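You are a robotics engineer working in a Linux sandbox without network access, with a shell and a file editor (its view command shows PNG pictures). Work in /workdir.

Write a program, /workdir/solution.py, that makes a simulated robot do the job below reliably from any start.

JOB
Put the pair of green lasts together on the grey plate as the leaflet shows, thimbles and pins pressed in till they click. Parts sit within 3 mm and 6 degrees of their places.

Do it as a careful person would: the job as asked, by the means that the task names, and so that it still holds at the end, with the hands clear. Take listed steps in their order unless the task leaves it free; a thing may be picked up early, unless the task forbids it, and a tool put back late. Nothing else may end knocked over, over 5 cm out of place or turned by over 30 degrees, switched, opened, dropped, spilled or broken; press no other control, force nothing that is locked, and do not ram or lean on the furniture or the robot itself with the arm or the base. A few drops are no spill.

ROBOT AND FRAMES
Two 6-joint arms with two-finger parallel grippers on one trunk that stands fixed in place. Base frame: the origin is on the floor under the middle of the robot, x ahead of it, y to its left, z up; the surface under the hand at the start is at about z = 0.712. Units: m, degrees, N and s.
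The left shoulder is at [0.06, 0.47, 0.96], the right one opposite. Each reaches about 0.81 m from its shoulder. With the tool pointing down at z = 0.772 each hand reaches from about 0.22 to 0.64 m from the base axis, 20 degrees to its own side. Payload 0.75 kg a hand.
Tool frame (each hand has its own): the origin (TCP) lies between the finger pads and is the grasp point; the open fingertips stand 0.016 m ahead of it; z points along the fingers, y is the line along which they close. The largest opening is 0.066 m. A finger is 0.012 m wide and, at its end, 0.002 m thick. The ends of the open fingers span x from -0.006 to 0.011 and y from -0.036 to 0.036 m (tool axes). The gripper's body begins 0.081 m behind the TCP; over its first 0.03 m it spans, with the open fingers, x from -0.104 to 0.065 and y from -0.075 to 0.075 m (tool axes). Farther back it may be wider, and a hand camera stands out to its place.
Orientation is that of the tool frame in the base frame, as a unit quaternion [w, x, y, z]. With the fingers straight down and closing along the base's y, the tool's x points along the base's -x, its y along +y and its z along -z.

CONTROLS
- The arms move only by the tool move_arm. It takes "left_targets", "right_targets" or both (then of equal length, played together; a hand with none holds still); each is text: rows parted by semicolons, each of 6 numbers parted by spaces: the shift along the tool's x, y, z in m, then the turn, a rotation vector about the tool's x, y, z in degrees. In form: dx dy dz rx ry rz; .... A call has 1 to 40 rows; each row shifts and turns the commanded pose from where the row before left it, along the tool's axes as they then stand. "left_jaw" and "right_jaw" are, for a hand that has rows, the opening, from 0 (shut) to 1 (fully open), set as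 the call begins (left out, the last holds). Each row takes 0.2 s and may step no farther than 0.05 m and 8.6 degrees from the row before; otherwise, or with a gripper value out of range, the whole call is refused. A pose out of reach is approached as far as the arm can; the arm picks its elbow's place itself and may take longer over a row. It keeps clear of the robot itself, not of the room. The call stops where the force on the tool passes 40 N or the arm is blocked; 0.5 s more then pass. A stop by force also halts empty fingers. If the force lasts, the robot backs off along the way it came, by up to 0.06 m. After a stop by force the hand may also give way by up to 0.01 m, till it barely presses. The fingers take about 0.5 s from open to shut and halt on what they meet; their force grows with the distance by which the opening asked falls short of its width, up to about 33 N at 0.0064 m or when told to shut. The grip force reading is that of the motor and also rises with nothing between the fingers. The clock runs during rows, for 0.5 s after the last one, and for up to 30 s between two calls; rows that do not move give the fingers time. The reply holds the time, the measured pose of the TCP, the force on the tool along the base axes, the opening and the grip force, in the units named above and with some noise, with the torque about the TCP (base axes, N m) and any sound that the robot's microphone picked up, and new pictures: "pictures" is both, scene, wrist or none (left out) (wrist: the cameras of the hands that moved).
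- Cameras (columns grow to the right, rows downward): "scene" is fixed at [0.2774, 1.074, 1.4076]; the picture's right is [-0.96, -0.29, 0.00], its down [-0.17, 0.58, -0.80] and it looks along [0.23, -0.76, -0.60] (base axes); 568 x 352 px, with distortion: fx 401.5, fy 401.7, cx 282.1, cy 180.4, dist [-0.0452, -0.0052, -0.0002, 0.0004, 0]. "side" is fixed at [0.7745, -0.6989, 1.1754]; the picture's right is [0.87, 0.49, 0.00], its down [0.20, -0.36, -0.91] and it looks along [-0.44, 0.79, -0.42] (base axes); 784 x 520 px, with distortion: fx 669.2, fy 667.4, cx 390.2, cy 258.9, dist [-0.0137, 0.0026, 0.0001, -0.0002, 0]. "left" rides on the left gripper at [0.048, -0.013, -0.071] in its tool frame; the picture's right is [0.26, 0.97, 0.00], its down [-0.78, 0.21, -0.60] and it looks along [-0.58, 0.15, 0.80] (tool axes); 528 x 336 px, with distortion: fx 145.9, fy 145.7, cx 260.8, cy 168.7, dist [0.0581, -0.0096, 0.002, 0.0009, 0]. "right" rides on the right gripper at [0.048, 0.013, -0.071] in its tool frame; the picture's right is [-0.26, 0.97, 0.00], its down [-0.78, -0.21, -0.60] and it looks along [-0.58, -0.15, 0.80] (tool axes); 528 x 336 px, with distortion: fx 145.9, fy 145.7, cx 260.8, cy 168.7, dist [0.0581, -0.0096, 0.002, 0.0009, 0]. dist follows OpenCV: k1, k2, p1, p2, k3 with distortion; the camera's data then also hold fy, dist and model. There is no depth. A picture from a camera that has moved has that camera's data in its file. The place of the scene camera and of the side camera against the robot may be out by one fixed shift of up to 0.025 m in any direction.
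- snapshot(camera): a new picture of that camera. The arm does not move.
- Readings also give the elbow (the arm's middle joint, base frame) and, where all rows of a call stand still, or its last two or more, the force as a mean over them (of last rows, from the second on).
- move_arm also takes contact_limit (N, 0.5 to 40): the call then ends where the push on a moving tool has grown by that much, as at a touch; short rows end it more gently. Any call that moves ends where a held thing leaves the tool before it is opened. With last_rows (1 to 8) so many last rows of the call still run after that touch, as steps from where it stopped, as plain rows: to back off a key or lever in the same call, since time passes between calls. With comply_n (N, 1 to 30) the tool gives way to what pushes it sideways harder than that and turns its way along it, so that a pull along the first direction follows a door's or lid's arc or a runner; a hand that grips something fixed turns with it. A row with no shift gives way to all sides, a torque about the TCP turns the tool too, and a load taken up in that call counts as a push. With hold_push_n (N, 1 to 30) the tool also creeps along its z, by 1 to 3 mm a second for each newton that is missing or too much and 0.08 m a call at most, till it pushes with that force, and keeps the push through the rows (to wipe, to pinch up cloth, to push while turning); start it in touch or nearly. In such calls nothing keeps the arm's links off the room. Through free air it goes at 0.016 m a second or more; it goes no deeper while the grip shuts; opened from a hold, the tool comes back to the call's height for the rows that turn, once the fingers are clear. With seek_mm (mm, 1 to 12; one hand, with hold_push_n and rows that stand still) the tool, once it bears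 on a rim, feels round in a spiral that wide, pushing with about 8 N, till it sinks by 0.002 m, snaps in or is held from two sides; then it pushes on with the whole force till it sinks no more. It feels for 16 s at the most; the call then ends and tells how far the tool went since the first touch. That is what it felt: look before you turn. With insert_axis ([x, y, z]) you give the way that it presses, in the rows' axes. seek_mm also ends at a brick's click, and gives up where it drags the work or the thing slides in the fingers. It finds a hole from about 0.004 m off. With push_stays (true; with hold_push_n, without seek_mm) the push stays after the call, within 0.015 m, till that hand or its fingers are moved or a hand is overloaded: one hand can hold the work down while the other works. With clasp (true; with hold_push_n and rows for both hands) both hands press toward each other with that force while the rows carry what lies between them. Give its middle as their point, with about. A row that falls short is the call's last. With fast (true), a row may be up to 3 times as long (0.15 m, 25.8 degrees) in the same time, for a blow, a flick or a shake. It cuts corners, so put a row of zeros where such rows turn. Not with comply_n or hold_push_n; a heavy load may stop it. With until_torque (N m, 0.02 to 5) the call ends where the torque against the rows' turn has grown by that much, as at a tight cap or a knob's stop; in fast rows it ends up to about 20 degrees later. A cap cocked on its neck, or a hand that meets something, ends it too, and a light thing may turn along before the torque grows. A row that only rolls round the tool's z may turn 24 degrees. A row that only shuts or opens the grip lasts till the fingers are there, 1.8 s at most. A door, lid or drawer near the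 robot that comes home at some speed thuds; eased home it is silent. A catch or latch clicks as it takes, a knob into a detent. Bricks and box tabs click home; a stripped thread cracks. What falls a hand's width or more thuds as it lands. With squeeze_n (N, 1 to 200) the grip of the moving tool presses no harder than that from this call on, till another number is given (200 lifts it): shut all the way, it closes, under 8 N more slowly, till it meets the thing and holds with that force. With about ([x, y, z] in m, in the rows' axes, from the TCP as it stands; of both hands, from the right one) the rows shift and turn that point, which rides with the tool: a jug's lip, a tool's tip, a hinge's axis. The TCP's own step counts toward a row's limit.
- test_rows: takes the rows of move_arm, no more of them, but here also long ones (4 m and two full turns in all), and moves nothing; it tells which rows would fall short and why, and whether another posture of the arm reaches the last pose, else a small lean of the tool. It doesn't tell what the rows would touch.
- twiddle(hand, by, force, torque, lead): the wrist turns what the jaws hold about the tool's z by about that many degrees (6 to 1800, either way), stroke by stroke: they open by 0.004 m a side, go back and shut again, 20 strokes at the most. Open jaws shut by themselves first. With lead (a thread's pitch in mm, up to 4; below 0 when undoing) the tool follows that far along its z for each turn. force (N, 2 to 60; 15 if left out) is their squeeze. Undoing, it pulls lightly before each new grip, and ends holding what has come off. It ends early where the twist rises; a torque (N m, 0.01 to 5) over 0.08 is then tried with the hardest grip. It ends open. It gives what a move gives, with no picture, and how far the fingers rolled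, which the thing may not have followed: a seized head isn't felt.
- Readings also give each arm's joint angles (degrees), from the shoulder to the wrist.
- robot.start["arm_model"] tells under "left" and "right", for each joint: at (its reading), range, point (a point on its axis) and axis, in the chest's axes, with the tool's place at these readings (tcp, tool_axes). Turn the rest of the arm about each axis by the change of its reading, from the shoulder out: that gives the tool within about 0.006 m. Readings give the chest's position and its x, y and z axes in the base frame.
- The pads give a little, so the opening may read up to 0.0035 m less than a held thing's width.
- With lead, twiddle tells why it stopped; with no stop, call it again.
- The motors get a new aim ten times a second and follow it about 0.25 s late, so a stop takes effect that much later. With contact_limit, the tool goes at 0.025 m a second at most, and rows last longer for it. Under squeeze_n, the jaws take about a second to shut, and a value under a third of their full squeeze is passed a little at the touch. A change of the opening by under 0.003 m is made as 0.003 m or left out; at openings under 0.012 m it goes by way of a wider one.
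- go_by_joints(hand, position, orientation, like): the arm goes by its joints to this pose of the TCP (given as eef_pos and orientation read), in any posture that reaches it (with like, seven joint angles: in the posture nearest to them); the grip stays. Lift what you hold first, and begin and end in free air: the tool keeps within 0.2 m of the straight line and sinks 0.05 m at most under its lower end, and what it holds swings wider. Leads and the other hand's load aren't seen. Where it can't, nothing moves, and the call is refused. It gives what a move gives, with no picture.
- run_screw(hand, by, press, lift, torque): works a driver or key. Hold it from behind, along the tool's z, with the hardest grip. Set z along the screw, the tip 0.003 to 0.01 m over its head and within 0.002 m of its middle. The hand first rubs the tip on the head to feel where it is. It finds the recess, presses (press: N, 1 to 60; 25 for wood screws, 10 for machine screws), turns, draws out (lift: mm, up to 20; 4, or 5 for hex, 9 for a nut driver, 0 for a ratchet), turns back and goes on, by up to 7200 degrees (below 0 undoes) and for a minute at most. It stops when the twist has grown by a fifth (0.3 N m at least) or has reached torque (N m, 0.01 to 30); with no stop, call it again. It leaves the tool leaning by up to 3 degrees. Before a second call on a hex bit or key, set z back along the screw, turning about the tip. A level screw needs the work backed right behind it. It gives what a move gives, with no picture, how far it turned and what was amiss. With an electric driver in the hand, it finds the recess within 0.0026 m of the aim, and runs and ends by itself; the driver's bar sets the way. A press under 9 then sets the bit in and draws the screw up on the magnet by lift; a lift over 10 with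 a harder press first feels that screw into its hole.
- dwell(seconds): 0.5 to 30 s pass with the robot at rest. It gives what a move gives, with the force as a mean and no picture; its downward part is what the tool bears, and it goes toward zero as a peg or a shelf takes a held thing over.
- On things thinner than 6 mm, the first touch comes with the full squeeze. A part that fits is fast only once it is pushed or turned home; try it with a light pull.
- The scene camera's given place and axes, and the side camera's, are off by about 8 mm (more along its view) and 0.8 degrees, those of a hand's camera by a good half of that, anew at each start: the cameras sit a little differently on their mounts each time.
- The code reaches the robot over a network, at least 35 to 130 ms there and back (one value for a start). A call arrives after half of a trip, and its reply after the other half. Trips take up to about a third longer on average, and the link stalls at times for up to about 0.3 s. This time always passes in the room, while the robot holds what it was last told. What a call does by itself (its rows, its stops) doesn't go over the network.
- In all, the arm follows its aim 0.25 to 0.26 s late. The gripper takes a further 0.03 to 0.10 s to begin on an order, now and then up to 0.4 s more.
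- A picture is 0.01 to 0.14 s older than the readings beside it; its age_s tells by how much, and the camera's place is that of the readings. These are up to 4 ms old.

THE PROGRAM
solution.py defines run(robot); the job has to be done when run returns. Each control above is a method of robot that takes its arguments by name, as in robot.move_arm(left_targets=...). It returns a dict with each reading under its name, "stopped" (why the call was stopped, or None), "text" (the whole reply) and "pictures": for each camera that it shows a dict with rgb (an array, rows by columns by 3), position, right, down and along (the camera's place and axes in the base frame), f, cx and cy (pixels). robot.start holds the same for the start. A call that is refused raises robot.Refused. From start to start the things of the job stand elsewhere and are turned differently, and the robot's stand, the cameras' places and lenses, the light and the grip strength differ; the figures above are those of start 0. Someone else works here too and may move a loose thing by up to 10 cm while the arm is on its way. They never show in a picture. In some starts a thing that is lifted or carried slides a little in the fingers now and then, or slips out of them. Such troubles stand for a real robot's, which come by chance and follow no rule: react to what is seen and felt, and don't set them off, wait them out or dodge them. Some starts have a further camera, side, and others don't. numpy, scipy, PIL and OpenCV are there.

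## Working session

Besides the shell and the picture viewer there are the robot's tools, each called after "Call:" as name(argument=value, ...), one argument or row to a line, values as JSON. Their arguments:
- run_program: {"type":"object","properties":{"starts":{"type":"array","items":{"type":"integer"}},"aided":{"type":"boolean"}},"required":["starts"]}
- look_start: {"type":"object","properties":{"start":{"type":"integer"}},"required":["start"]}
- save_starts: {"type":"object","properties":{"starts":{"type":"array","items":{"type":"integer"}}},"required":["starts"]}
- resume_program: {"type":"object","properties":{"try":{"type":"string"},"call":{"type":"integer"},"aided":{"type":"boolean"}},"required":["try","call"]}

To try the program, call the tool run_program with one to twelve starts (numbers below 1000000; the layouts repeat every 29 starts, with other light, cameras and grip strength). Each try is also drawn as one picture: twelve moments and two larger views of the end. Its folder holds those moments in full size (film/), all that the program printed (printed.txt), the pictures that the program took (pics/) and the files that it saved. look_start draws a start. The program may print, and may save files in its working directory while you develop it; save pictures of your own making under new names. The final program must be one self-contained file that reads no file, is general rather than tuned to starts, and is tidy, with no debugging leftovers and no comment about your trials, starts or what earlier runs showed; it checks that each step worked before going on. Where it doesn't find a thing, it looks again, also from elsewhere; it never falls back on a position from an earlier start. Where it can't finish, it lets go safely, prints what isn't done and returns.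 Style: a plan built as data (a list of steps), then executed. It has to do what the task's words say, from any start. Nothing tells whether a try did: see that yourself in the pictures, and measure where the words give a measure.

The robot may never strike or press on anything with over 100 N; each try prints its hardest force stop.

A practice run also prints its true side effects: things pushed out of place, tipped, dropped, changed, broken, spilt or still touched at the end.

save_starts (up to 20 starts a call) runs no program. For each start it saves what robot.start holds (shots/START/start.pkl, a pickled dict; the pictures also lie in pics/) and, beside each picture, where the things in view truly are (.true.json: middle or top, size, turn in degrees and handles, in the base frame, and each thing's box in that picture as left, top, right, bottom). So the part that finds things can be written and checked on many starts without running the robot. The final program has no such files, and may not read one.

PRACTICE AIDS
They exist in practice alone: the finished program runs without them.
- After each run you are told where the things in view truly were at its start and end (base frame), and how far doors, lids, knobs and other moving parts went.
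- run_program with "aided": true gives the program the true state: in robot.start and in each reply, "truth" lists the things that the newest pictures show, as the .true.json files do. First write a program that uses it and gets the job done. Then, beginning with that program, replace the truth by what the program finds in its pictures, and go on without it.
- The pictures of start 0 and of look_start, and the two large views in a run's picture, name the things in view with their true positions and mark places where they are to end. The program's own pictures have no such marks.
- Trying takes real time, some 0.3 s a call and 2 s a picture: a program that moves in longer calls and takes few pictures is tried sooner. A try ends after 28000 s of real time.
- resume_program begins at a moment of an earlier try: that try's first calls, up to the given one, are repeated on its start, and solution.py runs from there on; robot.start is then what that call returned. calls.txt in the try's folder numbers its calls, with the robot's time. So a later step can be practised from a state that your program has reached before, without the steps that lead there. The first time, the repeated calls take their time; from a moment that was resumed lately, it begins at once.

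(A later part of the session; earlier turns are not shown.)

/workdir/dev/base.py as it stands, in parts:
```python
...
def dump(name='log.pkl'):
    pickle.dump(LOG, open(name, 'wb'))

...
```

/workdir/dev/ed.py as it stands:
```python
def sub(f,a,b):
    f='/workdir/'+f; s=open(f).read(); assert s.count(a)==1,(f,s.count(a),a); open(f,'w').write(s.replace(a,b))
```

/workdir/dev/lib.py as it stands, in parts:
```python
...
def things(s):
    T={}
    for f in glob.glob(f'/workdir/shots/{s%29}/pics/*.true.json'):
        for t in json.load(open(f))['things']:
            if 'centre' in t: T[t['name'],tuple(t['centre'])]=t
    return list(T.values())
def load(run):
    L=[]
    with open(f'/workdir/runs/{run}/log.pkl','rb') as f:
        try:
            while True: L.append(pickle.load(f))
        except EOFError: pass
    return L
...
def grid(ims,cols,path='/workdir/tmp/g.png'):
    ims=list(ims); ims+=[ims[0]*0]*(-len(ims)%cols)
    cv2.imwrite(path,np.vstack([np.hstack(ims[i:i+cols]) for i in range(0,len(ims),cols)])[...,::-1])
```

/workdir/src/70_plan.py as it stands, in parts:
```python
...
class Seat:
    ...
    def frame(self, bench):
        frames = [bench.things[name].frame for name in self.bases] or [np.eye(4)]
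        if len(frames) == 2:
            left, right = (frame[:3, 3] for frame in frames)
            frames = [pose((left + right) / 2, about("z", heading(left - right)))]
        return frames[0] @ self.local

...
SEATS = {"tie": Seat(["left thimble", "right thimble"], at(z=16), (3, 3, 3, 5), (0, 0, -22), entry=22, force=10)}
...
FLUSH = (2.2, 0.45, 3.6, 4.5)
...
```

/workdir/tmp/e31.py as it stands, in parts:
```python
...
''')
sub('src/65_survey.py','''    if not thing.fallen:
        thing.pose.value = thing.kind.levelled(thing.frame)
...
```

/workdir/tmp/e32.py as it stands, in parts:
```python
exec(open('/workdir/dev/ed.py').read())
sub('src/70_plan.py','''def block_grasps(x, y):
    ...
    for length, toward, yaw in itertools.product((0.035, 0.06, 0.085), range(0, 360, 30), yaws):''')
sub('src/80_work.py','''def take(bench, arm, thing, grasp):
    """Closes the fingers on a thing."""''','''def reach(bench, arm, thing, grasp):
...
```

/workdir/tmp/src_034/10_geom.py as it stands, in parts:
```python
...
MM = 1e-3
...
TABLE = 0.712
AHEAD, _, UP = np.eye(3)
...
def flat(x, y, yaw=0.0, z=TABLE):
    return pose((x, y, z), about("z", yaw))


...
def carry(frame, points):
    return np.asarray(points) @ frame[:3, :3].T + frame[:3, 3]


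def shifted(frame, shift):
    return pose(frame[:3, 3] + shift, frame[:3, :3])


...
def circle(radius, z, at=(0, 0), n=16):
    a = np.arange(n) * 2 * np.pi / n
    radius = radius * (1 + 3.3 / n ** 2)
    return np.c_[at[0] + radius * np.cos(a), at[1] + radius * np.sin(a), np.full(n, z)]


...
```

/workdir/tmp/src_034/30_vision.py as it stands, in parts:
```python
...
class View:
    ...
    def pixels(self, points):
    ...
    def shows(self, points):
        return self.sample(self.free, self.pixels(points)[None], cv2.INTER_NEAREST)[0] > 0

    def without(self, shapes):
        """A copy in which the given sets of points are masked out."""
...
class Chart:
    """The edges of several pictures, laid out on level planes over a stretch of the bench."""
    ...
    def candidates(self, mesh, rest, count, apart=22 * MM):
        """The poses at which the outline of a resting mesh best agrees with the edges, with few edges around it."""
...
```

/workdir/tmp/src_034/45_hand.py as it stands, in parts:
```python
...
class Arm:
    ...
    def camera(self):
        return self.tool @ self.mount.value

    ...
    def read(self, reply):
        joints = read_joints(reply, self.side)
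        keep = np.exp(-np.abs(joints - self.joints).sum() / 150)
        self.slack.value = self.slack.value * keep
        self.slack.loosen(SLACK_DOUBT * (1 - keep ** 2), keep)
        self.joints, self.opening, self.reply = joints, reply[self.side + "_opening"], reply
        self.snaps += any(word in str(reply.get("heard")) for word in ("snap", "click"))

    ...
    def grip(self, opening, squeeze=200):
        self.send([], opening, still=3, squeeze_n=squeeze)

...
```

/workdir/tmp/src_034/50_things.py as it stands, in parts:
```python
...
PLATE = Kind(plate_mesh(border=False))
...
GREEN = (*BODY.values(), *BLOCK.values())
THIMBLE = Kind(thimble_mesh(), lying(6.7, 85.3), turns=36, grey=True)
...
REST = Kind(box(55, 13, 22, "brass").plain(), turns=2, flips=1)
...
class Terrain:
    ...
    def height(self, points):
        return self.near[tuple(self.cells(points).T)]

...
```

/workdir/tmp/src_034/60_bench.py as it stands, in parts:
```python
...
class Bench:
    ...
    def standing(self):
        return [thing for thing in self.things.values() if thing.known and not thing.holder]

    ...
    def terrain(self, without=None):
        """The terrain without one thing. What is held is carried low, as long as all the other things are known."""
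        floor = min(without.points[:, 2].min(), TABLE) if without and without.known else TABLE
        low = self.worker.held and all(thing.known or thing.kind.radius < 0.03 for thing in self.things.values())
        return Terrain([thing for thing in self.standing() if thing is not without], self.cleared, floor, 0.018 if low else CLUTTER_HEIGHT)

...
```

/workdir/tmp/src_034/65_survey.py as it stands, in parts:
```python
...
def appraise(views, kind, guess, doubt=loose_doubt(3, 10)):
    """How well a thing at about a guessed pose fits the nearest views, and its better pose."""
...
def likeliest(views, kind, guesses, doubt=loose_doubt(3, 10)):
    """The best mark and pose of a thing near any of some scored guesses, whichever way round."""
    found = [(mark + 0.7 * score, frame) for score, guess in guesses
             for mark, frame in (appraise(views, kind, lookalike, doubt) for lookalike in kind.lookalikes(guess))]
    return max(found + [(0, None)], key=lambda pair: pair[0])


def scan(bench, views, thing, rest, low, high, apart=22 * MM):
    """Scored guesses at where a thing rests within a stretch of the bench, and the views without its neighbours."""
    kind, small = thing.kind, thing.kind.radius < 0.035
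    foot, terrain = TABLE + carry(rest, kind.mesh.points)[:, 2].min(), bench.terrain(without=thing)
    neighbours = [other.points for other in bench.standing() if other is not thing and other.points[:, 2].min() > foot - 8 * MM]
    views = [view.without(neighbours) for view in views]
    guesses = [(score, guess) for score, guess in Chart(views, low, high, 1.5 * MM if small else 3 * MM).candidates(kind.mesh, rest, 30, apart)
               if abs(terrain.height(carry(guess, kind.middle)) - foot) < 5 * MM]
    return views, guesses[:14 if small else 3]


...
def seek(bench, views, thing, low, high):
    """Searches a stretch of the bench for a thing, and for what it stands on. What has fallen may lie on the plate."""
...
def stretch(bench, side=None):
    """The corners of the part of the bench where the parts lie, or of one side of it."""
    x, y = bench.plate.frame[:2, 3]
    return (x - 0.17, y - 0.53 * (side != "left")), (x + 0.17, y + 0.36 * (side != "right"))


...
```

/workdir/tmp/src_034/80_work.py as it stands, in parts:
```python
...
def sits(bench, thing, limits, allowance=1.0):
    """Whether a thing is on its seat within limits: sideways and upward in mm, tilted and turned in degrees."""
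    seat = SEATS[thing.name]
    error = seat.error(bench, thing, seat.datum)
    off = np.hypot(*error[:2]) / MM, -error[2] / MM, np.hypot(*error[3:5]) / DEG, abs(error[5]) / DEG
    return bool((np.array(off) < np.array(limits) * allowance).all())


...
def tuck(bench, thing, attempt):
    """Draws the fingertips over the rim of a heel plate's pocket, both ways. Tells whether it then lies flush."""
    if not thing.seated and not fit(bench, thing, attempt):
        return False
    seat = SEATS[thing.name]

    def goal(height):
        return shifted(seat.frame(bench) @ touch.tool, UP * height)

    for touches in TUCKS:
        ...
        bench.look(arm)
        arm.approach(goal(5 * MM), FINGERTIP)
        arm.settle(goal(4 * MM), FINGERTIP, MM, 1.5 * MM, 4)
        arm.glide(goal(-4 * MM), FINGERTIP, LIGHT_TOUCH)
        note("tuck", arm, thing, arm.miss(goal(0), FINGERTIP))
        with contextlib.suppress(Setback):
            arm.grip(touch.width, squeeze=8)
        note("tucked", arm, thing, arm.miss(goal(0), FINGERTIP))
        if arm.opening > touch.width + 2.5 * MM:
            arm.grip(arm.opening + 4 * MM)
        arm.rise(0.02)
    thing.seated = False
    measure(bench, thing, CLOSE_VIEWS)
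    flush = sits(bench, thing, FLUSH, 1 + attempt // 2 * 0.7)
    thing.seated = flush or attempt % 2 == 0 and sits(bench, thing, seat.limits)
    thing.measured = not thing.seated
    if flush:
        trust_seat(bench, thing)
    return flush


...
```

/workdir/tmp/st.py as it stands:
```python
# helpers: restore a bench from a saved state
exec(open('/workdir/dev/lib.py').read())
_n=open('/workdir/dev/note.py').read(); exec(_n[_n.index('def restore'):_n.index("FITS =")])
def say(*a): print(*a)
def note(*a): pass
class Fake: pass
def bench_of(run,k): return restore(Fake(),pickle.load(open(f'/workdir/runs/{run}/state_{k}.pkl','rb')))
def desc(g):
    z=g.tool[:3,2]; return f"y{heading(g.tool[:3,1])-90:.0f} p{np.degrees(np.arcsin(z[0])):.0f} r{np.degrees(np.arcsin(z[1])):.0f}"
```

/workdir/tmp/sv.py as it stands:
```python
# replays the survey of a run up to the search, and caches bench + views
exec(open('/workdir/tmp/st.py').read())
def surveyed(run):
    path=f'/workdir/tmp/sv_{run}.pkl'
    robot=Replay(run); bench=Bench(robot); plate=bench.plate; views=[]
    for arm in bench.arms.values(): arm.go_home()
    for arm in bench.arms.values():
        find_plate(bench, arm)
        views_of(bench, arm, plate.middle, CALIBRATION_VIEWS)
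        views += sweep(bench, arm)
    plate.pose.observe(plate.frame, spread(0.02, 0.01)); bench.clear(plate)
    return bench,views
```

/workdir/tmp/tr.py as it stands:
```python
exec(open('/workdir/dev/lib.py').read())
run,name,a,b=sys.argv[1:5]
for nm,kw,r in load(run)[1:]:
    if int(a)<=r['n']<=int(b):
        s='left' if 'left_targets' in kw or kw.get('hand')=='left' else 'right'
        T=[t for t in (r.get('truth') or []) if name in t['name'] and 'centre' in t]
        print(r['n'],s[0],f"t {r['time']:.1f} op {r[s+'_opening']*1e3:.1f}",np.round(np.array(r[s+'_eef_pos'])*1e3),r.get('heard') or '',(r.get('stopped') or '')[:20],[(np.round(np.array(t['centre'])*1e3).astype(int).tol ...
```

```bash
cd /workdir; python3 tmp/tr.py 034_start124 "left last body" 255 268 | cut -c1-200; python3 tmp/tr.py 034_start126 "right instep" 614 622 | cut -c1-200;  python3 tmp/tr.py 034_start132 "right instep" 493 500 | cut -c1-200; python3 tmp/tr.py 034_start118 "left instep" 574 600 | cut -c1-200; grep -A22 "^ 581" runs/034_start118/notes.txt | cut -c1-200
```

```text
255 l t 552.9 op 66.0 [406. 220. 742.]   [([410, 216, 744], -2.0, 0)]
256 l t 553.8 op 66.0 [406. 221. 742.]   [([410, 216, 744], -2.0, 0)]
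257 l t 555.2 op 55.1 [405. 222. 741.]   [([410, 216, 744], -2.0, 0)]
258 l t 556.5 op 51.8 [405. 222. 741.]   [([410, 218, 744], -2.0, 0)]
259 l t 557.3 op 51.8 [405. 222. 741.]   [([410, 218, 744], -2.0, 0)]
260 l t 559.2 op 51.8 [403. 224. 759.]   [([408, 219, 762], -2.0, 0)]
261 l t 560.0 op 51.8 [403. 224. 759.]   [([408, 219, 762], -2.0, 0)]
262 l t 564.0 op 0.0 [401. 141. 793.]  stopped in row 11 (l [([405, 233, 736], -1.0, 105)]
263 l t 565.4 op 20.1 [401. 141. 793.]   [([405, 232, 736], -1.0, 104)]
264 l t 572.0 op 20.1 [ 263.  367. 1006.]   [([405, 232, 736], -1.0, 104)]
265 l t 572.9 op 20.1 [ 269.  361. 1001.]   [([405, 232, 736], -1.0, 104)]
266 l t 578.1 op 65.7 [386. 130. 872.]   [([405, 232, 736], -1.0, 104)]
267 l t 578.9 op 65.7 [386. 130. 872.]   [([405, 232, 736], -1.0, 104)]
268 l t 583.5 op 65.7 [422. 102. 873.]   [([405, 232, 736], -1.0, 104)]
614 r t 1384.2 op 55.7 [ 323. -419.  728.]   [([337, -402, 727], 48.0, 0)]
615 r t 1385.1 op 55.7 [ 323. -419.  728.]   [([337, -402, 727], 48.0, 0)]
616 r t 1385.9 op 55.7 [ 323. -419.  728.]   [([337, -402, 727], 48.0, 0)]
617 r t 1392.0 op 52.4 [ 324. -419.  728.]   [([337, -402, 727], 48.0, 0)]
618 r t 1398.0 op 52.1 [ 324. -419.  728.]   [([337, -402, 727], 48.0, 0)]
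619 r t 1399.5 op 60.7 [ 326. -421.  728.]   [([337, -402, 727], 48.0, 0)]
620 r t 1405.2 op 60.3 [ 268. -357. 1000.]   [([337, -402, 727], 48.0, 0)]
621 r t 1406.1 op 60.3 [ 270. -360.  999.]   [([337, -402, 727], 48.0, 0)]
622 r t 1412.2 op 66.0 [ 353. -411.  815.]   [([337, -402, 727], 48.0, 0)]
493 r t 989.8 op 57.0 [ 334. -261.  729.]   [([354, -262, 727], 0.0, 0)]
494 r t 990.6 op 57.0 [ 334. -262.  729.]   [([354, -262, 727], 0.0, 0)]
495 r t 991.4 op 56.6 [ 334. -262.  729.]   [([354, -262, 727], 0.0, 0)]
496 r t 992.8 op 51.8 [ 334. -262.  729.]   [([354, -262, 727], 0.0, 0)]
497 r t 998.8 op 50.3 [ 334. -262.  729.]   [([354, -262, 727], 0.0, 0)]
498 r t 1000.8 op 57.3 [ 334. -262.  729.]   [([354, -263, 727], 0.0, 0)]
499 r t 1006.9 op 58.5 [ 270. -358. 1001.]   [([354, -263, 727], 0.0, 0)]
500 r t 1007.7 op 58.5 [ 270. -360.  998.]   [([354, -263, 727], 0.0, 0)]
574 l t 1068.3 op 57.3 [330. 369. 729.]   [([347, 371, 727], 10.0, 0)]
575 l t 1069.1 op 57.0 [329. 369. 729.]   [([347, 371, 727], 10.0, 0)]
576 l t 1070.4 op 49.6 [329. 370. 729.]   [([347, 371, 727], 10.0, 0)]
577 l t 1072.0 op 44.8 [329. 371. 729.]   [([348, 373, 727], 8.0, 0)]
578 l t 1073.3 op 44.8 [329. 371. 729.]   [([348, 373, 727], 8.0, 0)]
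579 l t 1074.9 op 44.8 [329. 371. 748.]   [([347, 373, 747], 8.0, 0)]
580 l t 1075.6 op 44.8 [329. 371. 748.]   [([347, 373, 747], 8.0, 0)]
581 l t 1082.4 op 13.4 [444. 195. 829.]  stopped in row 27 (l [([440, 226, 734], 6.0, 20)]
582 l t 1083.5 op 20.8 [444. 195. 829.]   [([440, 226, 734], 6.0, 20)]
583 l t 1089.9 op 20.8 [ 266.  364. 1004.]   [([440, 226, 734], 6.0, 20)]
584 l t 1090.7 op 20.8 [ 269.  361. 1000.]   [([440, 226, 734], 6.0, 20)]
585 l t 1096.8 op 65.6 [464. 216. 808.]   [([440, 226, 734], 6.0, 20)]
586 l t 1097.5 op 65.6 [464. 216. 808.]   [([440, 226, 734], 6.0, 20)]
587 l t 1103.6 op 65.6 [491. 176. 803.]   [([440, 226, 734], 6.0, 20)]
588 l t 1104.3 op 65.6 [491. 176. 803.]   [([440, 226, 734], 6.0, 20)]
589 l t 1110.3 op 65.6 [490. 176. 823.]   [([440, 226, 734], 6.0, 20)]
590 l t 1113.4 op 54.7 [421. 229. 816.]   [([440, 226, 734], 6.0, 20)]
591 l t 1114.2 op 54.7 [421. 229. 816.]   [([440, 226, 734], 6.0, 20)]
592 l t 1116.3 op 54.7 [420. 228. 792.]   [([440, 226, 734], 6.0, 20)]
593 l t 1117.0 op 54.7 [420. 228. 792.]   [([440, 226, 734], 6.0, 20)]
594 l t 1118.9 op 54.7 [421. 228. 768.]   [([440, 226, 734], 6.0, 20)]
595 l t 1119.6 op 54.7 [421. 228. 768.]   [([440, 226, 734], 6.0, 20)]
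596 l t 1121.2 op 0.0 [422. 229. 768.]   [([440, 226, 734], 6.0, 20)]
597 l t 1122.0 op 0.0 [421. 230. 765.]   [([440, 226, 734], 6.0, 20)]
598 l t 1123.0 op 0.0 [421. 229. 764.]   [([440, 226, 735], 6.0, 19)]
599 l t 1123.9 op 0.0 [421. 230. 764.]   [([440, 226, 734], 6.0, 20)]
600 l t 1124.7 op 0.0 [421. 230. 764.]   [([440, 226, 734], 6.0, 20)]
 581 ** heard None stopped stopped in row 27 (left hand): the held thing left the tool; the commanded pose is now the measured one
!!!! the left arm was stopped: stopped in row 27 (left hand): the held thing left the tool; the commanded pose is now the measured one
     inspect left block mark 0.67 at [433. 214. 720.]
 588 == left block cost 4.2 relay l op 65.6 F [ 2 -2  3]  T [440 226 734] y6 t20 est [440.  221.4 733.2] y5 t20
 601 at grasp       l op 0.0 F [-5  3 17] d -0.0 -0.4 -0.9 | -0.3 0.0 0.3  T [440 226 734] y6 t20 est [440.6 221.4 733.8] y5 t20
 603 dragged        l op 0.0 F [-7  3  2]  T [458 235 727] y-5 t0 est [440.6 221.4 733.8] y5 t20
     inspect left block mark 0.41 at [464. 238. 720.]
     inspect left block mark 0.78 at [450. 230. 712.]
 620 == left block cost 3.3 relay l op 65.9 F [ 0 -1  2]  T [458 235 727] y-5 t0 est [457.8 230.6 726.9] y-6 t1
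 633 at grasp       l op 0.0 F [0 1 6] d -1.6 0.3 -0.4 | 0.2 0.2 -0.4  T [458 235 727] y-5 t0 est [457.7 230.4 726.7] y-5 t0
 635 dragged        l op 0.0 F [-8  1  5]  T [486 252 727] y-6 t0 est [457.7 230.4 726.7] y-5 t0
     inspect left block mark 0.79 at [479. 246. 712.]
 642 == left block cost 1.3 seat l op 65.9 F [ 1 -1  4]  T [486 252 727] y-7 t0 est [486.6 246.7 726.9] y-8 t0
 654 at grasp       l op 57.0 F [-12   4  10] d -0.0 0.1 -0.2 | -0.0 -0.1 -0.5  T [486 252 727] y-7 t0 est [486.6 246.9 726.8] y-7 t0
 659 lifted         l op 44.5 F [ 8 -4 -5] d 0.8 -0.3 0.1 | -0.0 0.2 1.2  T [487 252 748] y-8 t0 est [487.4 246.9 747.5] y-8 t0
 665 hover [1]      l op 44.5 F [-6  4  1] d -3.4 0.7 -1.1 | 0.2 -0.1 0.1  T [467 160 785] y0 t1 est [465.8 155.6 785.3] y-1 t0
 669 hover [1]      l op 44.5 F [-2  2  1] d -1.2 0.2 -0.1 | -0.6 -0.7 0.1  T [464 161 784] y0 t2 est [463.3 156.  784.3] y-1 t1
 677 down           l op 44.5 F [1 0 2] d 0.2 -0.1 0.1 | -0.6 -0.5 0.3  T [462 161 772] y-1 t1 est [461.9 156.3 771.7] y-1 t1
 685 measured [1 1 1] l op 65.9 F [-8  5 -1] d -0.1 -0.7 -1.0 | -0.3 0.4 -2.3  T [462 161 771] y0 t0 est [461.4 157.  773. ] y1 t1
saved 12 685
     inspect right block mark 0.79 at [383. -92. 712.]
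 691 == right block cost 3.4 relay r op 65.9 F [-5 -4  1]  T [395 -85 727] y14 t0 est [390.7 -91.7 727.3] y12 t0
 713 at grasp       r op 57.0 F [-2 -3  2] d -4.2 -4.3 0.5 | -0.6 0.5 -0.3  T [395 -85 727] y14 t0 est [390.5 -91.1 727.4] y13 t0
```

```bash
cd /workdir; cat > tmp/heel.py <<'E'
import re,glob,sys
for f in sorted(g for p in sys.argv[1:] for g in glob.glob(f'/workdir/runs/{p}*/notes.txt')):
    L=open(f).read().splitlines(); out=[]
    for k in (3,5):
        i=next((i for i,l in enumerate(L) if l.startswith(f'saved {k} ')),None); j=next((i for i,l in enumerate(L) if l.startswith(f'saved {k-1} ')),None)
        if i is None: continue
        s=''
        for l in [L[j-1]]+L[j:i]:
            m=re.search(r'op ([\d.]+).* T \[ *(-?\d+) +(-?\d+) +(\d+)\] y(-?\d+) t(\d+)',l)
            if m and ('tucked' in l or 'measured' in l): s+=f" {'T'+m[1][:4] if 'tucked' in l else 'M'}:{m[6]}"
        m=re.search(r'd (\S+) (\S+) (\S+) \| (\S+) (\S+)',L[i-1]); s+=f' (dz {m[3]} tilt {(float(m[4])**2+float(m[5])**2)**.5:.1f})'
        i=next((i for i,l in enumerate(L) if l.startswith(f'saved {6 if k==3 else 7} ')),None)
        if i:
            m=re.search(r'd (\S+) (\S+) (\S+) \| (\S+) (\S+).* T \[ *(-?\d+) +(-?\d+) +(\d+)\] y(-?\d+) t(\d+)',L[i-1]); s+=f' body dz {m[3]} tilt {(float(m[4])**2+float(m[5])**2)**.5:.1f} true {m[8]} t{m[10]}'
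        print(f.split('/')[-2][4:],k,s)
E
python3 tmp/heel.py 034 029 020
```

```text
start74 3  M:0 T25.2:0 T32.8:0 M:0 (dz 0.7 tilt 1.0) body dz -0.2 tilt 0.3 true 756 t0
start74 5  M:0 T25.6:0 T33.5:0 M:0 (dz 0.1 tilt 2.2) body dz -0.4 tilt 0.2 true 756 t0
start75 3  M:3 T30.5:3 T25.3:0 T33.5:0 M:0 (dz 0.8 tilt 0.8) body dz 0.4 tilt 0.2 true 756 t0
start75 5  M:0 T25.2:0 T33.4:0 M:0 (dz 0.6 tilt 1.4) body dz -0.4 tilt 0.6 true 756 t0
start76 3  M:0 T25.5:0 T33.2:0 M:0 (dz -0.3 tilt 1.7) body dz 0.4 tilt 0.1 true 756 t0
start76 5  M:0 T25.3:0 T33.7:0 M:0 (dz 0.2 tilt 1.8) body dz -0.5 tilt 0.2 true 756 t0
start77 3  M:3 T35.8:3 M:0 (dz 1.0 tilt 2.2) body dz -0.3 tilt 0.2 true 756 t0
start77 5  M:4 T38.9:3 M:4 T38.9:4 M:4 M:3 T32.9:0 M:0 (dz 0.2 tilt 1.9) body dz -0.6 tilt 0.3 true 756 t0
start78 3  M:5 T25.8:0 T33.6:0 M:0 (dz 0.7 tilt 1.2)
start79 3  M:4 T27.8:4 T32.9:0 M:0 (dz 0.5 tilt 2.0) body dz 0.2 tilt 0.3 true 756 t0
start79 5  M:0 T24.8:0 T32.6:0 M:0 (dz 0.6 tilt 1.1) body dz -0.4 tilt 0.4 true 756 t0
start80 3  M:5 T27.4:7 T33.2:0 M:0 (dz 0.2 tilt 1.7) body dz 0.6 tilt 0.2 true 756 t0
start80 5  M:0 T25.9:0 T33.9:0 M:0 (dz 0.5 tilt 1.1) body dz -0.4 tilt 0.2 true 756 t0
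start81 3  M:4 T25.2:0 T33.8:0 M:0 (dz -0.1 tilt 1.2) body dz -0.8 tilt 0.2 true 756 t0
start81 5  M:4 T24.8:0 T33.8:0 M:0 (dz 0.5 tilt 0.8) body dz 0.1 tilt 0.6 true 756 t0
start82 3  M:4 T30.8:3 T33.6:0 M:0 (dz 1.1 tilt 0.8) body dz 0.4 tilt 0.3 true 756 t0
start82 5  M:4 T25.9:0 T33.3:0 M:0 T26.6:0 T33.3:0 M:0 (dz 0.1 tilt 2.7) body dz -0.2 tilt 0.2 true 756 t0
start83 3  M:4 T30.8:4 T38.9:2 M:3 (dz -0.7 tilt 2.6) body dz -2.1 tilt 1.8 true 757 t2
start83 5  M:3 T25.6:0 T33.6:0 M:0 (dz -0.1 tilt 1.2) body dz -0.2 tilt 0.2 true 756 t0
start84 3  M:3 T24.6:0 T33.2:0 M:0 (dz 0.1 tilt 1.0) body dz 0.2 tilt 0.4 true 756 t0
start84 5  M:0 T24.2:0 T33.7:0 M:0 (dz 0.5 tilt 0.7) body dz -0.3 tilt 0.2 true 756 t0
start86 3  M:4 T24.2:0 T33.1:0 M:0 (dz -0.4 tilt 0.3) body dz -0.6 tilt 0.3 true 756 t0
start86 5  M:4 T25.3:0 T33.4:0 M:0 (dz 0.1 tilt 1.5) body dz -0.4 tilt 0.1 true 756 t0
start102 3  M:4 T26.1:0 T32.5:0 M:0 (dz 0.9 tilt 0.9) body dz -0.5 tilt 0.1 true 756 t0
start102 5  M:3 T25.3:0 T33.9:0 M:0 (dz 0.2 tilt 0.6) body dz 0.1 tilt 0.5 true 756 t0
start104 3  M:3 T34.3:3 T32.0:0 M:0 (dz 0.6 tilt 0.2) body dz 0.2 tilt 0.4 true 756 t0
start104 5  M:3 T25.5:0 T34.6:0 M:0 M:3 T31.5:3 T34.3:0 M:0 (dz 0.5 tilt 0.9) body dz -0.3 tilt 0.7 true 756 t0
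start105 3  M:0 T26.6:0 T34.4:0 M:0 (dz 0.5 tilt 2.5) body dz 0.7 tilt 0.1 true 756 t0
start105 5  M:4 T25.4:0 T34.6:0 M:0 (dz 0.1 tilt 2.4) body dz -0.7 tilt 0.2 true 756 t0
start106 3  M:4 T45.0:4 M:4 T47.1:4 M:4 M:4 T47.1:4 M:4 (dz -0.1 tilt 3.9) body dz -0.6 tilt 0.8 true 756 t1
start106 5  M:0 T33.9:0 M:0 (dz 0.8 tilt 0.8) body dz -0.1 tilt 0.4 true 756 t0
start109 3  M:4 T25.8:0 T33.0:0 M:0 T25.8:0 T33.3:0 M:0 (dz 0.5 tilt 2.9) body dz 0.4 tilt 0.6 true 756 t0
start109 5  M:0 T25.8:0 T32.5:0 M:0 (dz 0.3 tilt 2.5) body dz -0.4 tilt 0.1 true 756 t0
start113 3  M:0 T24.2:0 T31.9:0 M:0 (dz 0.1 tilt 1.5) body dz 0.9 tilt 0.3 true 755 t0
start113 5  M:0 T26.0:0 T33.2:0 M:0 (dz 0.4 tilt 2.1) body dz -0.3 tilt 0.4 true 756 t0
start115 3  M:0 T25.3:0 T33.9:0 M:0 (dz -0.0 tilt 1.4) body dz -0.7 tilt 0.2 true 756 t0
start115 5  M:4 T24.0:0 T34.5:0 M:0 (dz 0.1 tilt 1.2) body dz -0.3 tilt 0.2 true 756 t0
start87 3  M:4 T31.6:3 T39.7:3 M:4 T38.3:4 T39.7:2 M:4 M:4 T26.1:0 T34.5:0 M:0 (dz 0.4 tilt 0.8) body dz -0.3 tilt 0.5 true 756 t0
start87 5  M:4 T31.3:3 T36.5:3 M:0 (dz 0.2 tilt 2.0) body dz -0.8 tilt 0.1 true 756 t0
start88 3  M:0 T26.6:0 T32.9:0 M:0 (dz 0.7 tilt 2.3) body dz -0.7 tilt 0.1 true 756 t0
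start88 5  M:4 T29.0:4 T37.4:3 M:0 (dz 0.1 tilt 1.4) body dz -0.3 tilt 0.1 true 756 t0
start89 3  M:0 T26.7:0 T34.5:0 M:0 (dz 0.7 tilt 2.1) body dz -0.9 tilt 0.3 true 756 t0
start89 5  M:4 T26.5:0 T34.3:0 M:0 (dz -0.1 tilt 2.9) body dz -0.4 tilt 0.4 true 756 t0
start91 3  M:3 T33.3:3 T33.7:0 M:0 (dz 0.5 tilt 1.0) body dz -0.4 tilt 0.1 true 756 t0
start91 5  M:0 T25.5:0 T32.6:0 M:0 (dz 0.1 tilt 2.1) body dz -0.2 tilt 0.3 true 756 t0
start99 3  M:0 T26.5:0 T33.0:0 M:0 (dz 1.0 tilt 1.0) body dz -0.4 tilt 0.3 true 756 t0
start99 5  M:0 T25.5:0 T33.3:0 M:0 (dz 0.6 tilt 0.4) body dz -0.1 tilt 0.4 true 756 t0
start117 3  M:0 T25.8:0 T33.0:0 M:0 (dz 0.8 tilt 1.4) body dz -0.2 tilt 0.2 true 756 t0
start117 5  M:3 T32.4:3 T32.4:0 M:0 (dz 0.3 tilt 1.6) body dz -0.4 tilt 0.2 true 756 t0
start118 3  M:5 T31.4:1 T33.0:0 M:0 T26.6:0 T34.6:0 M:0 (dz 0.7 tilt 1.4) body dz -0.2 tilt 0.4 true 756 t0
start118 5  M:0 T25.3:0 T32.6:0 M:0 (dz 0.3 tilt 1.6) body dz -0.7 tilt 1.0 true 756 t0
start120 3  M:4 T31.5:3 T34.0:0 M:0 (dz 0.3 tilt 0.6) body dz -0.3 tilt 0.0 true 756 t0
start120 5  M:4 T24.8:0 T33.4:0 M:0 (dz 0.7 tilt 2.4) body dz 0.1 tilt 0.2 true 756 t0
start121 3  M:0 T24.4:0 T33.7:0 M:0 (dz 0.3 tilt 0.5) body dz 0.5 tilt 0.2 true 756 t0
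start121 5  M:0 T25.5:0 T33.7:0 M:0 (dz 0.2 tilt 0.1) body dz 0.0 tilt 0.2 true 756 t0
start122 3  M:3 T31.3:3 T32.2:0 M:0 (dz 0.6 tilt 2.3) body dz -0.0 tilt 0.3 true 756 t0
start122 5  M:0 T25.1:0 T33.1:0 M:0 (dz 0.3 tilt 1.4) body dz -0.0 tilt 0.1 true 756 t0
start123 3  M:4 T27.7:4 T39.5:4 M:4 T26.7:0 T33.6:0 M:0 (dz 0.7 tilt 0.3) body dz -1.0 tilt 0.3 true 756 t0
start123 5  M:0 T24.4:0 T47.9:0 M:0 (dz -0.1 tilt 0.9) body dz -0.3 tilt 0.4 true 756 t0
start124 3  M:5 T34.0:3 T34.0:0 M:0 (dz -0.0 tilt 0.6)
start124 5  M:3 T36.3:3 T34.7:0 M:0 (dz 0.4 tilt 1.1)
start125 3  M:0 T24.7:0 T34.2:0 M:0 (dz 0.5 tilt 1.3) body dz -0.5 tilt 0.4 true 756 t0
start125 5  M:4 T24.7:0 T32.7:0 M:0 (dz 0.4 tilt 1.6) body dz -0.4 tilt 0.3 true 756 t0
start126 3  M:3 T31.2:3 T35.4:3 M:0 T25.1:0 T34.1:0 M:0 (dz 0.8 tilt 1.5) body dz -0.1 tilt 0.4 true 756 t0
start126 5  M:4 T25.7:0 T33.4:0 M:0 (dz 0.3 tilt 1.0) body dz -0.3 tilt 0.2 true 756 t0
start128 3  M:0 T24.7:0 T33.0:0 M:0 (dz 1.0 tilt 1.6) body dz -0.3 tilt 0.4 true 756 t0
start128 5  M:4 T29.0:4 T33.7:0 M:0 (dz 0.5 tilt 2.0) body dz -0.1 tilt 1.0 true 756 t0
start130 3  M:4 T26.0:0 T35.5:0 M:0 (dz 0.3 tilt 2.4) body dz -1.0 tilt 0.3 true 756 t0
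start130 5  M:4 T26.0:0 T34.5:0 M:0 (dz 0.2 tilt 1.3) body dz -0.3 tilt 0.4 true 756 t0
start132 3  M:3 T33.7:3 T38.1:3 M:3 (dz 0.1 tilt 3.0) body dz -1.1 tilt 1.6 true 757 t2
start132 5  M:0 T36.6:0 T32.9:0 M:0 (dz 0.3 tilt 2.9) body dz -0.1 tilt 0.2 true 756 t0
```

```bash
cd /workdir; python3 - <<'E'
exec(open('/workdir/dev/ed.py').read())
sub('src/80_work.py', """    seat = SEATS[thing.name]

    def goal(height):
        return shifted(seat.frame(bench) @ touch.tool, UP * height)
""", """    seat, caught = SEATS[thing.name], False

    def goal(height):
        return shifted(seat.frame(bench) @ touch.tool, UP * height)
""")
sub('src/80_work.py', """        if arm.opening > touch.width + 2.5 * MM:
            arm.grip(arm.opening + 4 * MM)""", """        caught = arm.opening > touch.width + 2.3 * MM
        if caught:
            arm.grip(arm.opening + 4 * MM)""")
sub('src/80_work.py', "    flush = sits(bench, thing, FLUSH, 1 + attempt // 2 * 0.7)", "    flush = (attempt > 2 or not caught) and sits(bench, thing, FLUSH, 1 + attempt // 2 * 0.7)")
sub('src/80_work.py', "Tells whether it then lies flush.", "Tells whether it is felt and seen to lie flush.")
sub('src/65_survey.py', "guesses[:14 if small else 3]", "guesses[:4 if kind in GREEN else 14]")
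E
grep -A14 "^ 691" runs/034_start118/notes.txt | cut -c1-190; python3 tmp/tr.py 034_start118 "right instep" 700 716 | cut -c1-150; grep -B6 -A22 -m1 "no way" runs/034_start121/notes.txt | cut -c1-190
```

```text
 691 == right block cost 3.4 relay r op 65.9 F [-5 -4  1]  T [395 -85 727] y14 t0 est [390.7 -91.7 727.3] y12 t0
 713 at grasp       r op 57.0 F [-2 -3  2] d -4.2 -4.3 0.5 | -0.6 0.5 -0.3  T [395 -85 727] y14 t0 est [390.5 -91.1 727.4] y13 t0
 718 lifted         r op 45.1 F [ 2  4 -4] d -4.2 0.0 -0.9 | -0.8 -0.9 1.1  T [396 -80 752] y12 t0 est [391.2 -85.8 752.5] y12 t0
 730 hover [1]      r op 45.1 F [-4 -4  2] d -3.8 1.8 -4.2 | 0.2 0.3 0.4  T [389 -21 735] y-90 t1 est [385.7 -25.1 735.6] y-90 t0
 737 hover [1]      r op 45.1 F [-1 -2  1] d -0.8 -0.1 2.1 | 0.6 0.9 -0.2  T [386 -19 729] y-89 t2 est [382.6 -23.1 729.3] y-90 t1
 749 down           r op 45.1 F [ -8 -12   3] d -2.7 -2.0 -0.7 | -0.2 0.0 0.1  T [388 -17 728] y-89 t0 est [384.7 -21.5 728. ] y-90 t0
     inspect right block mark 0.78 at [387. -14. 712.]
 756 == right block cost 1.0 seat l op 65.9 F [2 0 3]  T [388 -17 727] y-89 t0 est [385.1 -21.1 727.4] y-91 t0
 772 at grasp       l op 57.6 F [-1  3 17] d -1.0 0.2 1.1 | 0.1 0.1 0.2  T [388 -17 727] y-89 t0 est [384.9 -20.6 727.6] y-91 t0
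 777 lifted         l op 44.8 F [  8 -10  -4] d -1.0 -0.4 -1.4 | 0.0 -0.5 -0.3  T [389 -16 747] y-89 t1 est [385.7 -20.1 747.2] y-90 t0
 785 hover [1]      l op 44.8 F [-8  8  0] d -3.3 -0.2 -0.1 | 0.1 -0.1 0.2  T [465  77 784] y0 t1 est [463.4  71.6 784.5] y-1 t1
 789 hover [1]      l op 44.8 F [-4  4  0] d -0.3 0.4 -0.2 | -0.3 -0.3 -0.0  T [462  76 784] y0 t1 est [460.4  71.  784.4] y-1 t1
 802 down           l op 44.8 F [ 3 -4 13] d -0.4 0.5 -0.3 | 0.1 0.3 -0.1  T [462  77 771] y0 t0 est [460.4  71.  772. ] y-1 t1
 811 measured [1 1 1] l op 65.9 F [-11   9   0] d -0.8 -0.2 -0.7 | 1.2 0.6 -0.5  T [462  78 771] y1 t0 est [460.4  72.2 772.7] y-1 t1
saved 13 811
700 r t 1320.1 op 57.0 [365. -88. 764.]   [([395, -85, 727], 14.0, 0)]
701 r t 1320.9 op 57.0 [366. -86. 764.]   [([395, -85, 727], 14.0, 0)]
702 r t 1322.7 op 57.0 [366. -84. 739.]   [([395, -85, 727], 14.0, 0)]
703 r t 1323.4 op 57.0 [366. -84. 739.]   [([395, -85, 727], 14.0, 0)]
704 r t 1324.5 op 57.0 [367. -86. 736.]   [([395, -85, 727], 14.0, 0)]
705 r t 1325.2 op 57.0 [367. -86. 736.]   [([395, -85, 727], 14.0, 0)]
706 r t 1326.0 op 57.0 [367. -85. 735.]   [([395, -85, 727], 14.0, 0)]
707 r t 1327.0 op 57.0 [365. -88. 734.]   [([395, -85, 727], 14.0, 0)]
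708 r t 1327.7 op 57.0 [365. -87. 733.]   [([395, -85, 727], 14.0, 0)]
709 r t 1328.5 op 57.0 [366. -86. 731.]   [([395, -85, 727], 14.0, 0)]
710 r t 1329.2 op 57.0 [367. -86. 731.]   [([395, -85, 727], 14.0, 0)]
711 r t 1330.0 op 57.0 [367. -86. 730.]   [([395, -85, 727], 14.0, 0)]
712 r t 1330.9 op 57.3 [369. -83. 730.]   [([395, -85, 727], 14.0, 0)]
713 r t 1331.7 op 57.0 [370. -82. 730.]   [([395, -85, 727], 14.0, 0)]
714 r t 1333.0 op 48.0 [370. -82. 730.]   [([395, -81, 727], 13.0, 0)]
715 r t 1334.6 op 45.1 [370. -81. 730.]   [([395, -81, 728], 13.0, 0)]
716 r t 1335.3 op 45.1 [370. -81. 730.]   [([395, -81, 728], 13.0, 0)]
     inspect right thimble mark 0.47 at [ 421. -423.  719.]
     inspect right thimble mark 0.44 at [ 314. -290.  719.]
     inspect right thimble mark 0.45 at [ 572. -494.  719.]
     inspect right thimble mark 0.44 at [ 568. -483.  719.]
     inspect right thimble mark 0.50 at [ 360. -389.  719.]
     inspect right thimble mark 0.50 at [ 390. -390.  719.]
!!!! there is no way to move the right thimble
     inspect right thimble mark 0.65 at [ 465. -384.  719.]
     inspect right thimble mark 0.58 at [ 432. -386.  719.]
     inspect right thimble mark 0.49 at [ 344. -388.  719.]
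     inspect right thimble mark 0.49 at [ 344. -386.  719.]
     inspect right thimble mark 0.50 at [ 508. -403.  719.]
     inspect right thimble mark 0.47 at [ 506. -401.  719.]
     inspect right thimble mark 0.52 at [ 430. -435.  719.]
     inspect right thimble mark 0.47 at [ 427. -431.  719.]
     inspect right thimble mark 0.50 at [ 572. -570.  719.]
     inspect right thimble mark 0.50 at [ 595. -593.  719.]
     inspect right thimble mark 0.63 at [253. -47. 719.]
     inspect right thimble mark 0.54 at [299. -40. 719.]
     inspect right thimble mark 0.59 at [ 499. -155.  719.]
     inspect right thimble mark 0.59 at [ 499. -155.  719.]
     inspect right thimble mark 0.53 at [ 331. -389.  719.]
     inspect right thimble mark 0.53 at [ 381. -387.  719.]
!!!! there is no way to move the right thimble
     inspect right thimble mark 0.63 at [ 495. -117.  719.]
     inspect right thimble mark 0.57 at [ 493. -156.  719.]
     inspect right thimble mark 0.42 at [557. -89. 719.]
     inspect right thimble mark 0.58 at [495. -73. 719.]
     inspect right thimble mark 0.51 at [499. -71. 719.]
```

```bash
cd /workdir; grep -A80 "^saved 9" runs/034_start121/notes.txt | grep -v "^     inspect right thimble mark 0\.[345]" | head -14 | cut -c1-190; cat > tmp/q4.py <<'E'
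exec(open('/workdir/tmp/sv.py').read())
b,views=surveyed('034_start121')
c=np.array([.395,-.524,.719]); ims=[]
for v in views:
    if v.shows(c[None])[0]:
        p=v.pixels(c); print(p, np.linalg.norm(v.camera[:3,3]-c)); im=np.clip(v.rgb,0,255).astype(np.uint8).copy(); cv2.circle(im,tuple(p.round().astype(int).tolist()),22,(255,0,255),1); ims.append(im)
grid(ims[-4:],2)
print(appraise(views,THIMBLE,flat(.393,-.524,-62)@THIMBLE.lies)[0],appraise(views,THIMBLE,flat(.393,-.524,118)@THIMBLE.lies)[0])
th=b.things['right thimble']
m,G=scan(b,views,th,THIMBLE.lies,*stretch(b))
for s,g in G: print(round(s,2),np.round(g[:3,3]/MM),round(likeliest(m,THIMBLE,[(0,g)])[0],2))
E
python3 tmp/q4.py
```

```text
saved 9 410
!!!! there is no way to move the right thimble
     inspect right thimble mark 0.65 at [ 465. -384.  719.]
     inspect right thimble mark 0.63 at [253. -47. 719.]
!!!! there is no way to move the right thimble
     inspect right thimble mark 0.63 at [ 495. -117.  719.]
     inspect right thimble mark 0.74 at [ 396. -525.  719.]
 727 == right thimble cost 3.0 seat r op 65.9 F [-6  3  1]  T [ 395 -524  719] y-152 t86 est [ 396.5 -525.4  718.7] y-54 t85
 741 at grasp       r op 22.2 F [-4  1  1] d -0.0 0.1 0.2 | -0.3 -0.9 -0.0  T [ 395 -524  719] y-152 t86 est [ 396.6 -526.   718.7] y-53 t85
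 746 lifted         r op 9.6 F [ 6 -2 -5] d 0.4 0.0 0.2 | 0.0 0.7 0.1  T [ 394 -524  739] y-152 t87 est [ 396.5 -526.1  738.7] y-55 t86
 753 hover [1]      r op 9.6 F [-6 -4  4] d 0.4 0.3 -1.3 | 0.1 0.0 -0.0  T [ 363 -125  808] y-18 t1 est [ 365.7 -125.5  808.4] y140 t1
 758 down           r op 9.6 F [-8 -3  5] d 0.0 0.5 0.3 | -0.0 -0.3 0.1  T [ 364 -125  794] y-18 t1 est [ 366.2 -125.6  794.3] y140 t1
 761 measured [1]   r op 20.0 F [ 7  4 -4] d 0.3 0.1 -1.6 | 1.4 -0.2 0.0  T [ 364 -124  775] y-15 t0 est [ 366.3 -125.   775.7] y140 t2
saved 10 761
[267.05  34.7 ] 0.21432273325793702
[278.28  96.33] 0.21630934934110133
0.6950305877138863 0.5848793211672405
0.4 [ 391. -316.  719.] 0.66
0.3 [ 330. -417.  719.] 0.39
0.29 [ 316. -289.  719.] 0.54
0.27 [ 300. -534.  719.] 0.4
0.25 [ 462. -339.  719.] 0.61
0.21 [ 559. -483.  719.] 0.52
0.19 [298. -45. 719.] 0.48
0.17 [ 507. -154.  719.] 0.38
0.17 [ 336. -393.  719.] 0.55
0.17 [ 477. -234.  719.] 0.48
0.17 [ 364. -219.  719.] 0.43
0.17 [556. 140. 719.] 0.44
0.17 [ 555. -559.  719.] 0.59
0.16 [ 301. -378.  719.] 0.39
```

View /workdir/tmp/g.png

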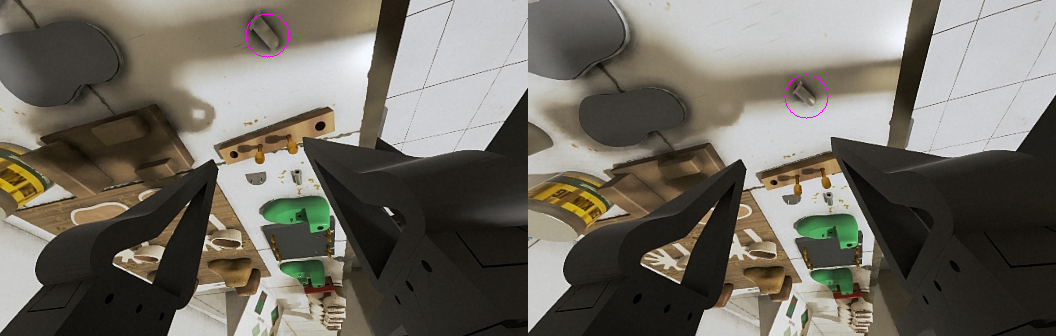

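```bash
cd /workdir; cat > tmp/q5.py <<'E'
exec(open('/workdir/tmp/sv.py').read())
run=sys.argv[1]
b,views=surveyed(run)
T=[t for _,_,r in load(run)[:56] for t in (r.get('truth') or []) if 'centre' in t]
for thing in sorted(b.things.values(), key=lambda thing: (thing.kind.grey, -thing.kind.radius)):
    if thing.kind not in (PLATE, REST) and not thing.kind.grey:
        seek(b, views, thing, *stretch(b, thing.name.split()[0] if thing.kind in GREEN else None))
res={}
for name,key in (('left heel plate','heel plate'),('left thimble','steel thimble')):
    C={tuple(np.round(t['centre'][:2],2)):np.array(t['centre']) for t in T if key in t['name']}; C=list(C.values())
    th=b.things[name]; kind=th.kind; terrain=b.terrain(without=th)
    masked=[v.without([o.points for o in b.standing()]) for v in views]
    G=[(s,g) for s,g in Chart(masked,*stretch(b),1.5*MM).candidates(kind.mesh,kind.lies,90,22*MM) if abs(terrain.height(carry(g,kind.middle))-TABLE)<5*MM][:60]
    rows=[]
    for s,g in G:
        m,f=likeliest(masked,kind,[(0,g)])
        if f is None: continue
        d=[np.linalg.norm((carry(f,kind.middle)-c)[:2]) for c in C]
        rows.append((s,m,int(np.argmin(d)) if min(d)<0.014 else -1,*carry(f,kind.middle)[:2]))
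    res[key]=(np.array(rows),C)
pickle.dump(res,open(f'/workdir/tmp/q5_{run}.pkl','wb'))
E
time (ls -d runs/034* runs/029* runs/020* | xargs -n1 basename | OMP_NUM_THREADS=1 xargs -P2 -n1 python3 tmp/q5.py 2>&1 | cut -c1-200)
```

```text
Still running in the background as job /tmp/bash_jobs.1000/06fff7962a15 (pid 11539).
```

```bash
cd /workdir; cat > tmp/q6.py <<'E'
import pickle,glob,numpy as np
R={f[7:-4]:pickle.load(open(f,'rb')) for f in sorted(glob.glob('tmp/q5_*.pkl'))}
for key in ('heel plate','steel thimble'):
    print(key)
    for run,res in R.items():
        rows,C=res[key]; info=[]
        for k in range(len(C)):
            i=np.where(rows[:,2]==k)[0]
            info.append((int(i[0]),round(float(rows[i[0],0]),2),round(float(rows[i[0],1]),2)) if len(i) else None)
        if any(x is None or x[0]>3 or x[2]<.6 for x in info): print('  ',run,info,[np.round(c[:2]*1e3).astype(int).tolist() for c in C])
    for n in (14,20,30,45,60):
        out=[]
        for w in (0.3,0.5,0.7,1):
            ok=0;tot=0;top5=0
            for run,res in R.items():
                rows,C=res[key]; r=rows[:n]; order=r[np.argsort(-(r[:,1]+w*r[:,0]))]
                ok+=len(set(order[:2,2])-{-1}); top5+=len(set(order[:6,2])-{-1}); tot+=2
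            out.append(f'w{w}: {ok}/{top5}/{tot}')
        print(n,*out)
E
python3 tmp/q6.py
```

```text
heel plate
   020_start75 [(18, 0.18, 0.75), (0, 0.42, 0.75)] [[346, 215], [379, -190]]
   020_start79 [(0, 0.54, 0.73), (1, 0.31, 0.56)] [[486, 253], [310, -345]]
   020_start81 [(1, 0.32, 0.67), (2, 0.29, 0.5)] [[292, 196], [294, -70]]
   020_start84 [(0, 0.49, 0.68), (6, 0.23, 0.73)] [[603, 130], [372, -157]]
   029_start109 [(6, 0.25, 0.59), (1, 0.34, 0.64)] [[446, 148], [291, -272]]
   029_start113 [(0, 0.6, 0.73), (16, 0.16, 0.7)] [[603, 130], [372, -157]]
   029_start88 [(0, 0.56, 0.76), (4, 0.24, 0.72)] [[416, 197], [242, -218]]
   029_start89 [(1, 0.28, 0.54), (10, 0.2, 0.54)] [[432, 351], [383, -284]]
   034_start118 [(1, 0.34, 0.62), (2, 0.32, 0.54)] [[432, 351], [383, -284]]
   034_start120 [(0, 0.64, 0.78), (9, 0.19, 0.68)] [[370, 257], [265, -109]]
   034_start126 [(0, 0.38, 0.64), (6, 0.24, 0.65)] [[446, 211], [311, -164]]
   034_start132 [(0, 0.47, 0.61), (2, 0.25, 0.46)] [[500, 238], [298, -184]]
14 w0.3: 68/70/72 w0.5: 68/70/72 w0.7: 68/70/72 w1: 67/70/72
20 w0.3: 70/72/72 w0.5: 70/72/72 w0.7: 70/72/72 w1: 69/72/72
30 w0.3: 70/72/72 w0.5: 70/72/72 w0.7: 70/72/72 w1: 69/72/72
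45 w0.3: 70/72/72 w0.5: 70/72/72 w0.7: 70/72/72 w1: 69/72/72
60 w0.3: 70/72/72 w0.5: 70/72/72 w0.7: 70/72/72 w1: 69/72/72
steel thimble
   020_start76 [(20, 0.18, 0.69), (11, 0.22, 0.6)] [[341, -358], [573, -448]]
   020_start78 [(8, 0.21, 0.68), (1, 0.31, 0.73)] [[323, -127], [553, -107]]
   020_start79 [(0, 0.39, 0.6), (3, 0.24, 0.47)] [[303, -405], [521, -342]]
   020_start81 [(2, 0.28, 0.53), (1, 0.33, 0.75)] [[327, -157], [497, -160]]
   020_start82 [(1, 0.3, 0.73), (21, 0.18, 0.76)] [[301, -140], [471, 21]]
   020_start83 [(4, 0.21, 0.65), (1, 0.24, 0.71)] [[328, -38], [555, -113]]
   029_start102 [(5, 0.27, 0.7), (0, 0.38, 0.55)] [[331, -127], [411, -278]]
   029_start105 [(18, 0.18, 0.67), None] [[340, -358], [573, -449]]
   029_start87 [(0, 0.33, 0.69), (1, 0.32, 0.58)] [[533, -179], [324, -207]]
   029_start89 [(0, 0.38, 0.72), (11, 0.17, 0.53)] [[485, -239], [373, -10]]
   034_start117 [(2, 0.26, 0.63), (8, 0.21, 0.71)] [[267, -339], [243, -124]]
   034_start118 [(0, 0.44, 0.74), (8, 0.22, 0.64)] [[485, -239], [373, -10]]
   034_start121 [(50, 0.12, 0.69), (0, 0.44, 0.71)] [[395, -524], [383, -313]]
   034_start122 [(9, 0.21, 0.69), (0, 0.37, 0.72)] [[287, -400], [316, -436]]
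   034_start124 [(0, 0.36, 0.64), (7, 0.23, 0.66)] [[337, -268], [270, -175]]
   034_start132 [(2, 0.28, 0.56), (1, 0.31, 0.66)] [[486, -420], [466, -378]]
14 w0.3: 66/66/72 w0.5: 66/67/72 w0.7: 65/67/72 w1: 65/67/72
20 w0.3: 66/67/72 w0.5: 66/67/72 w0.7: 66/68/72 w1: 66/68/72
30 w0.3: 68/69/72 w0.5: 68/69/72 w0.7: 68/69/72 w1: 68/70/72
45 w0.3: 68/69/72 w0.5: 68/69/72 w0.7: 68/69/72 w1: 68/70/72
60 w0.3: 69/70/72 w0.5: 69/70/72 w0.7: 68/70/72 w1: 68/71/72
```

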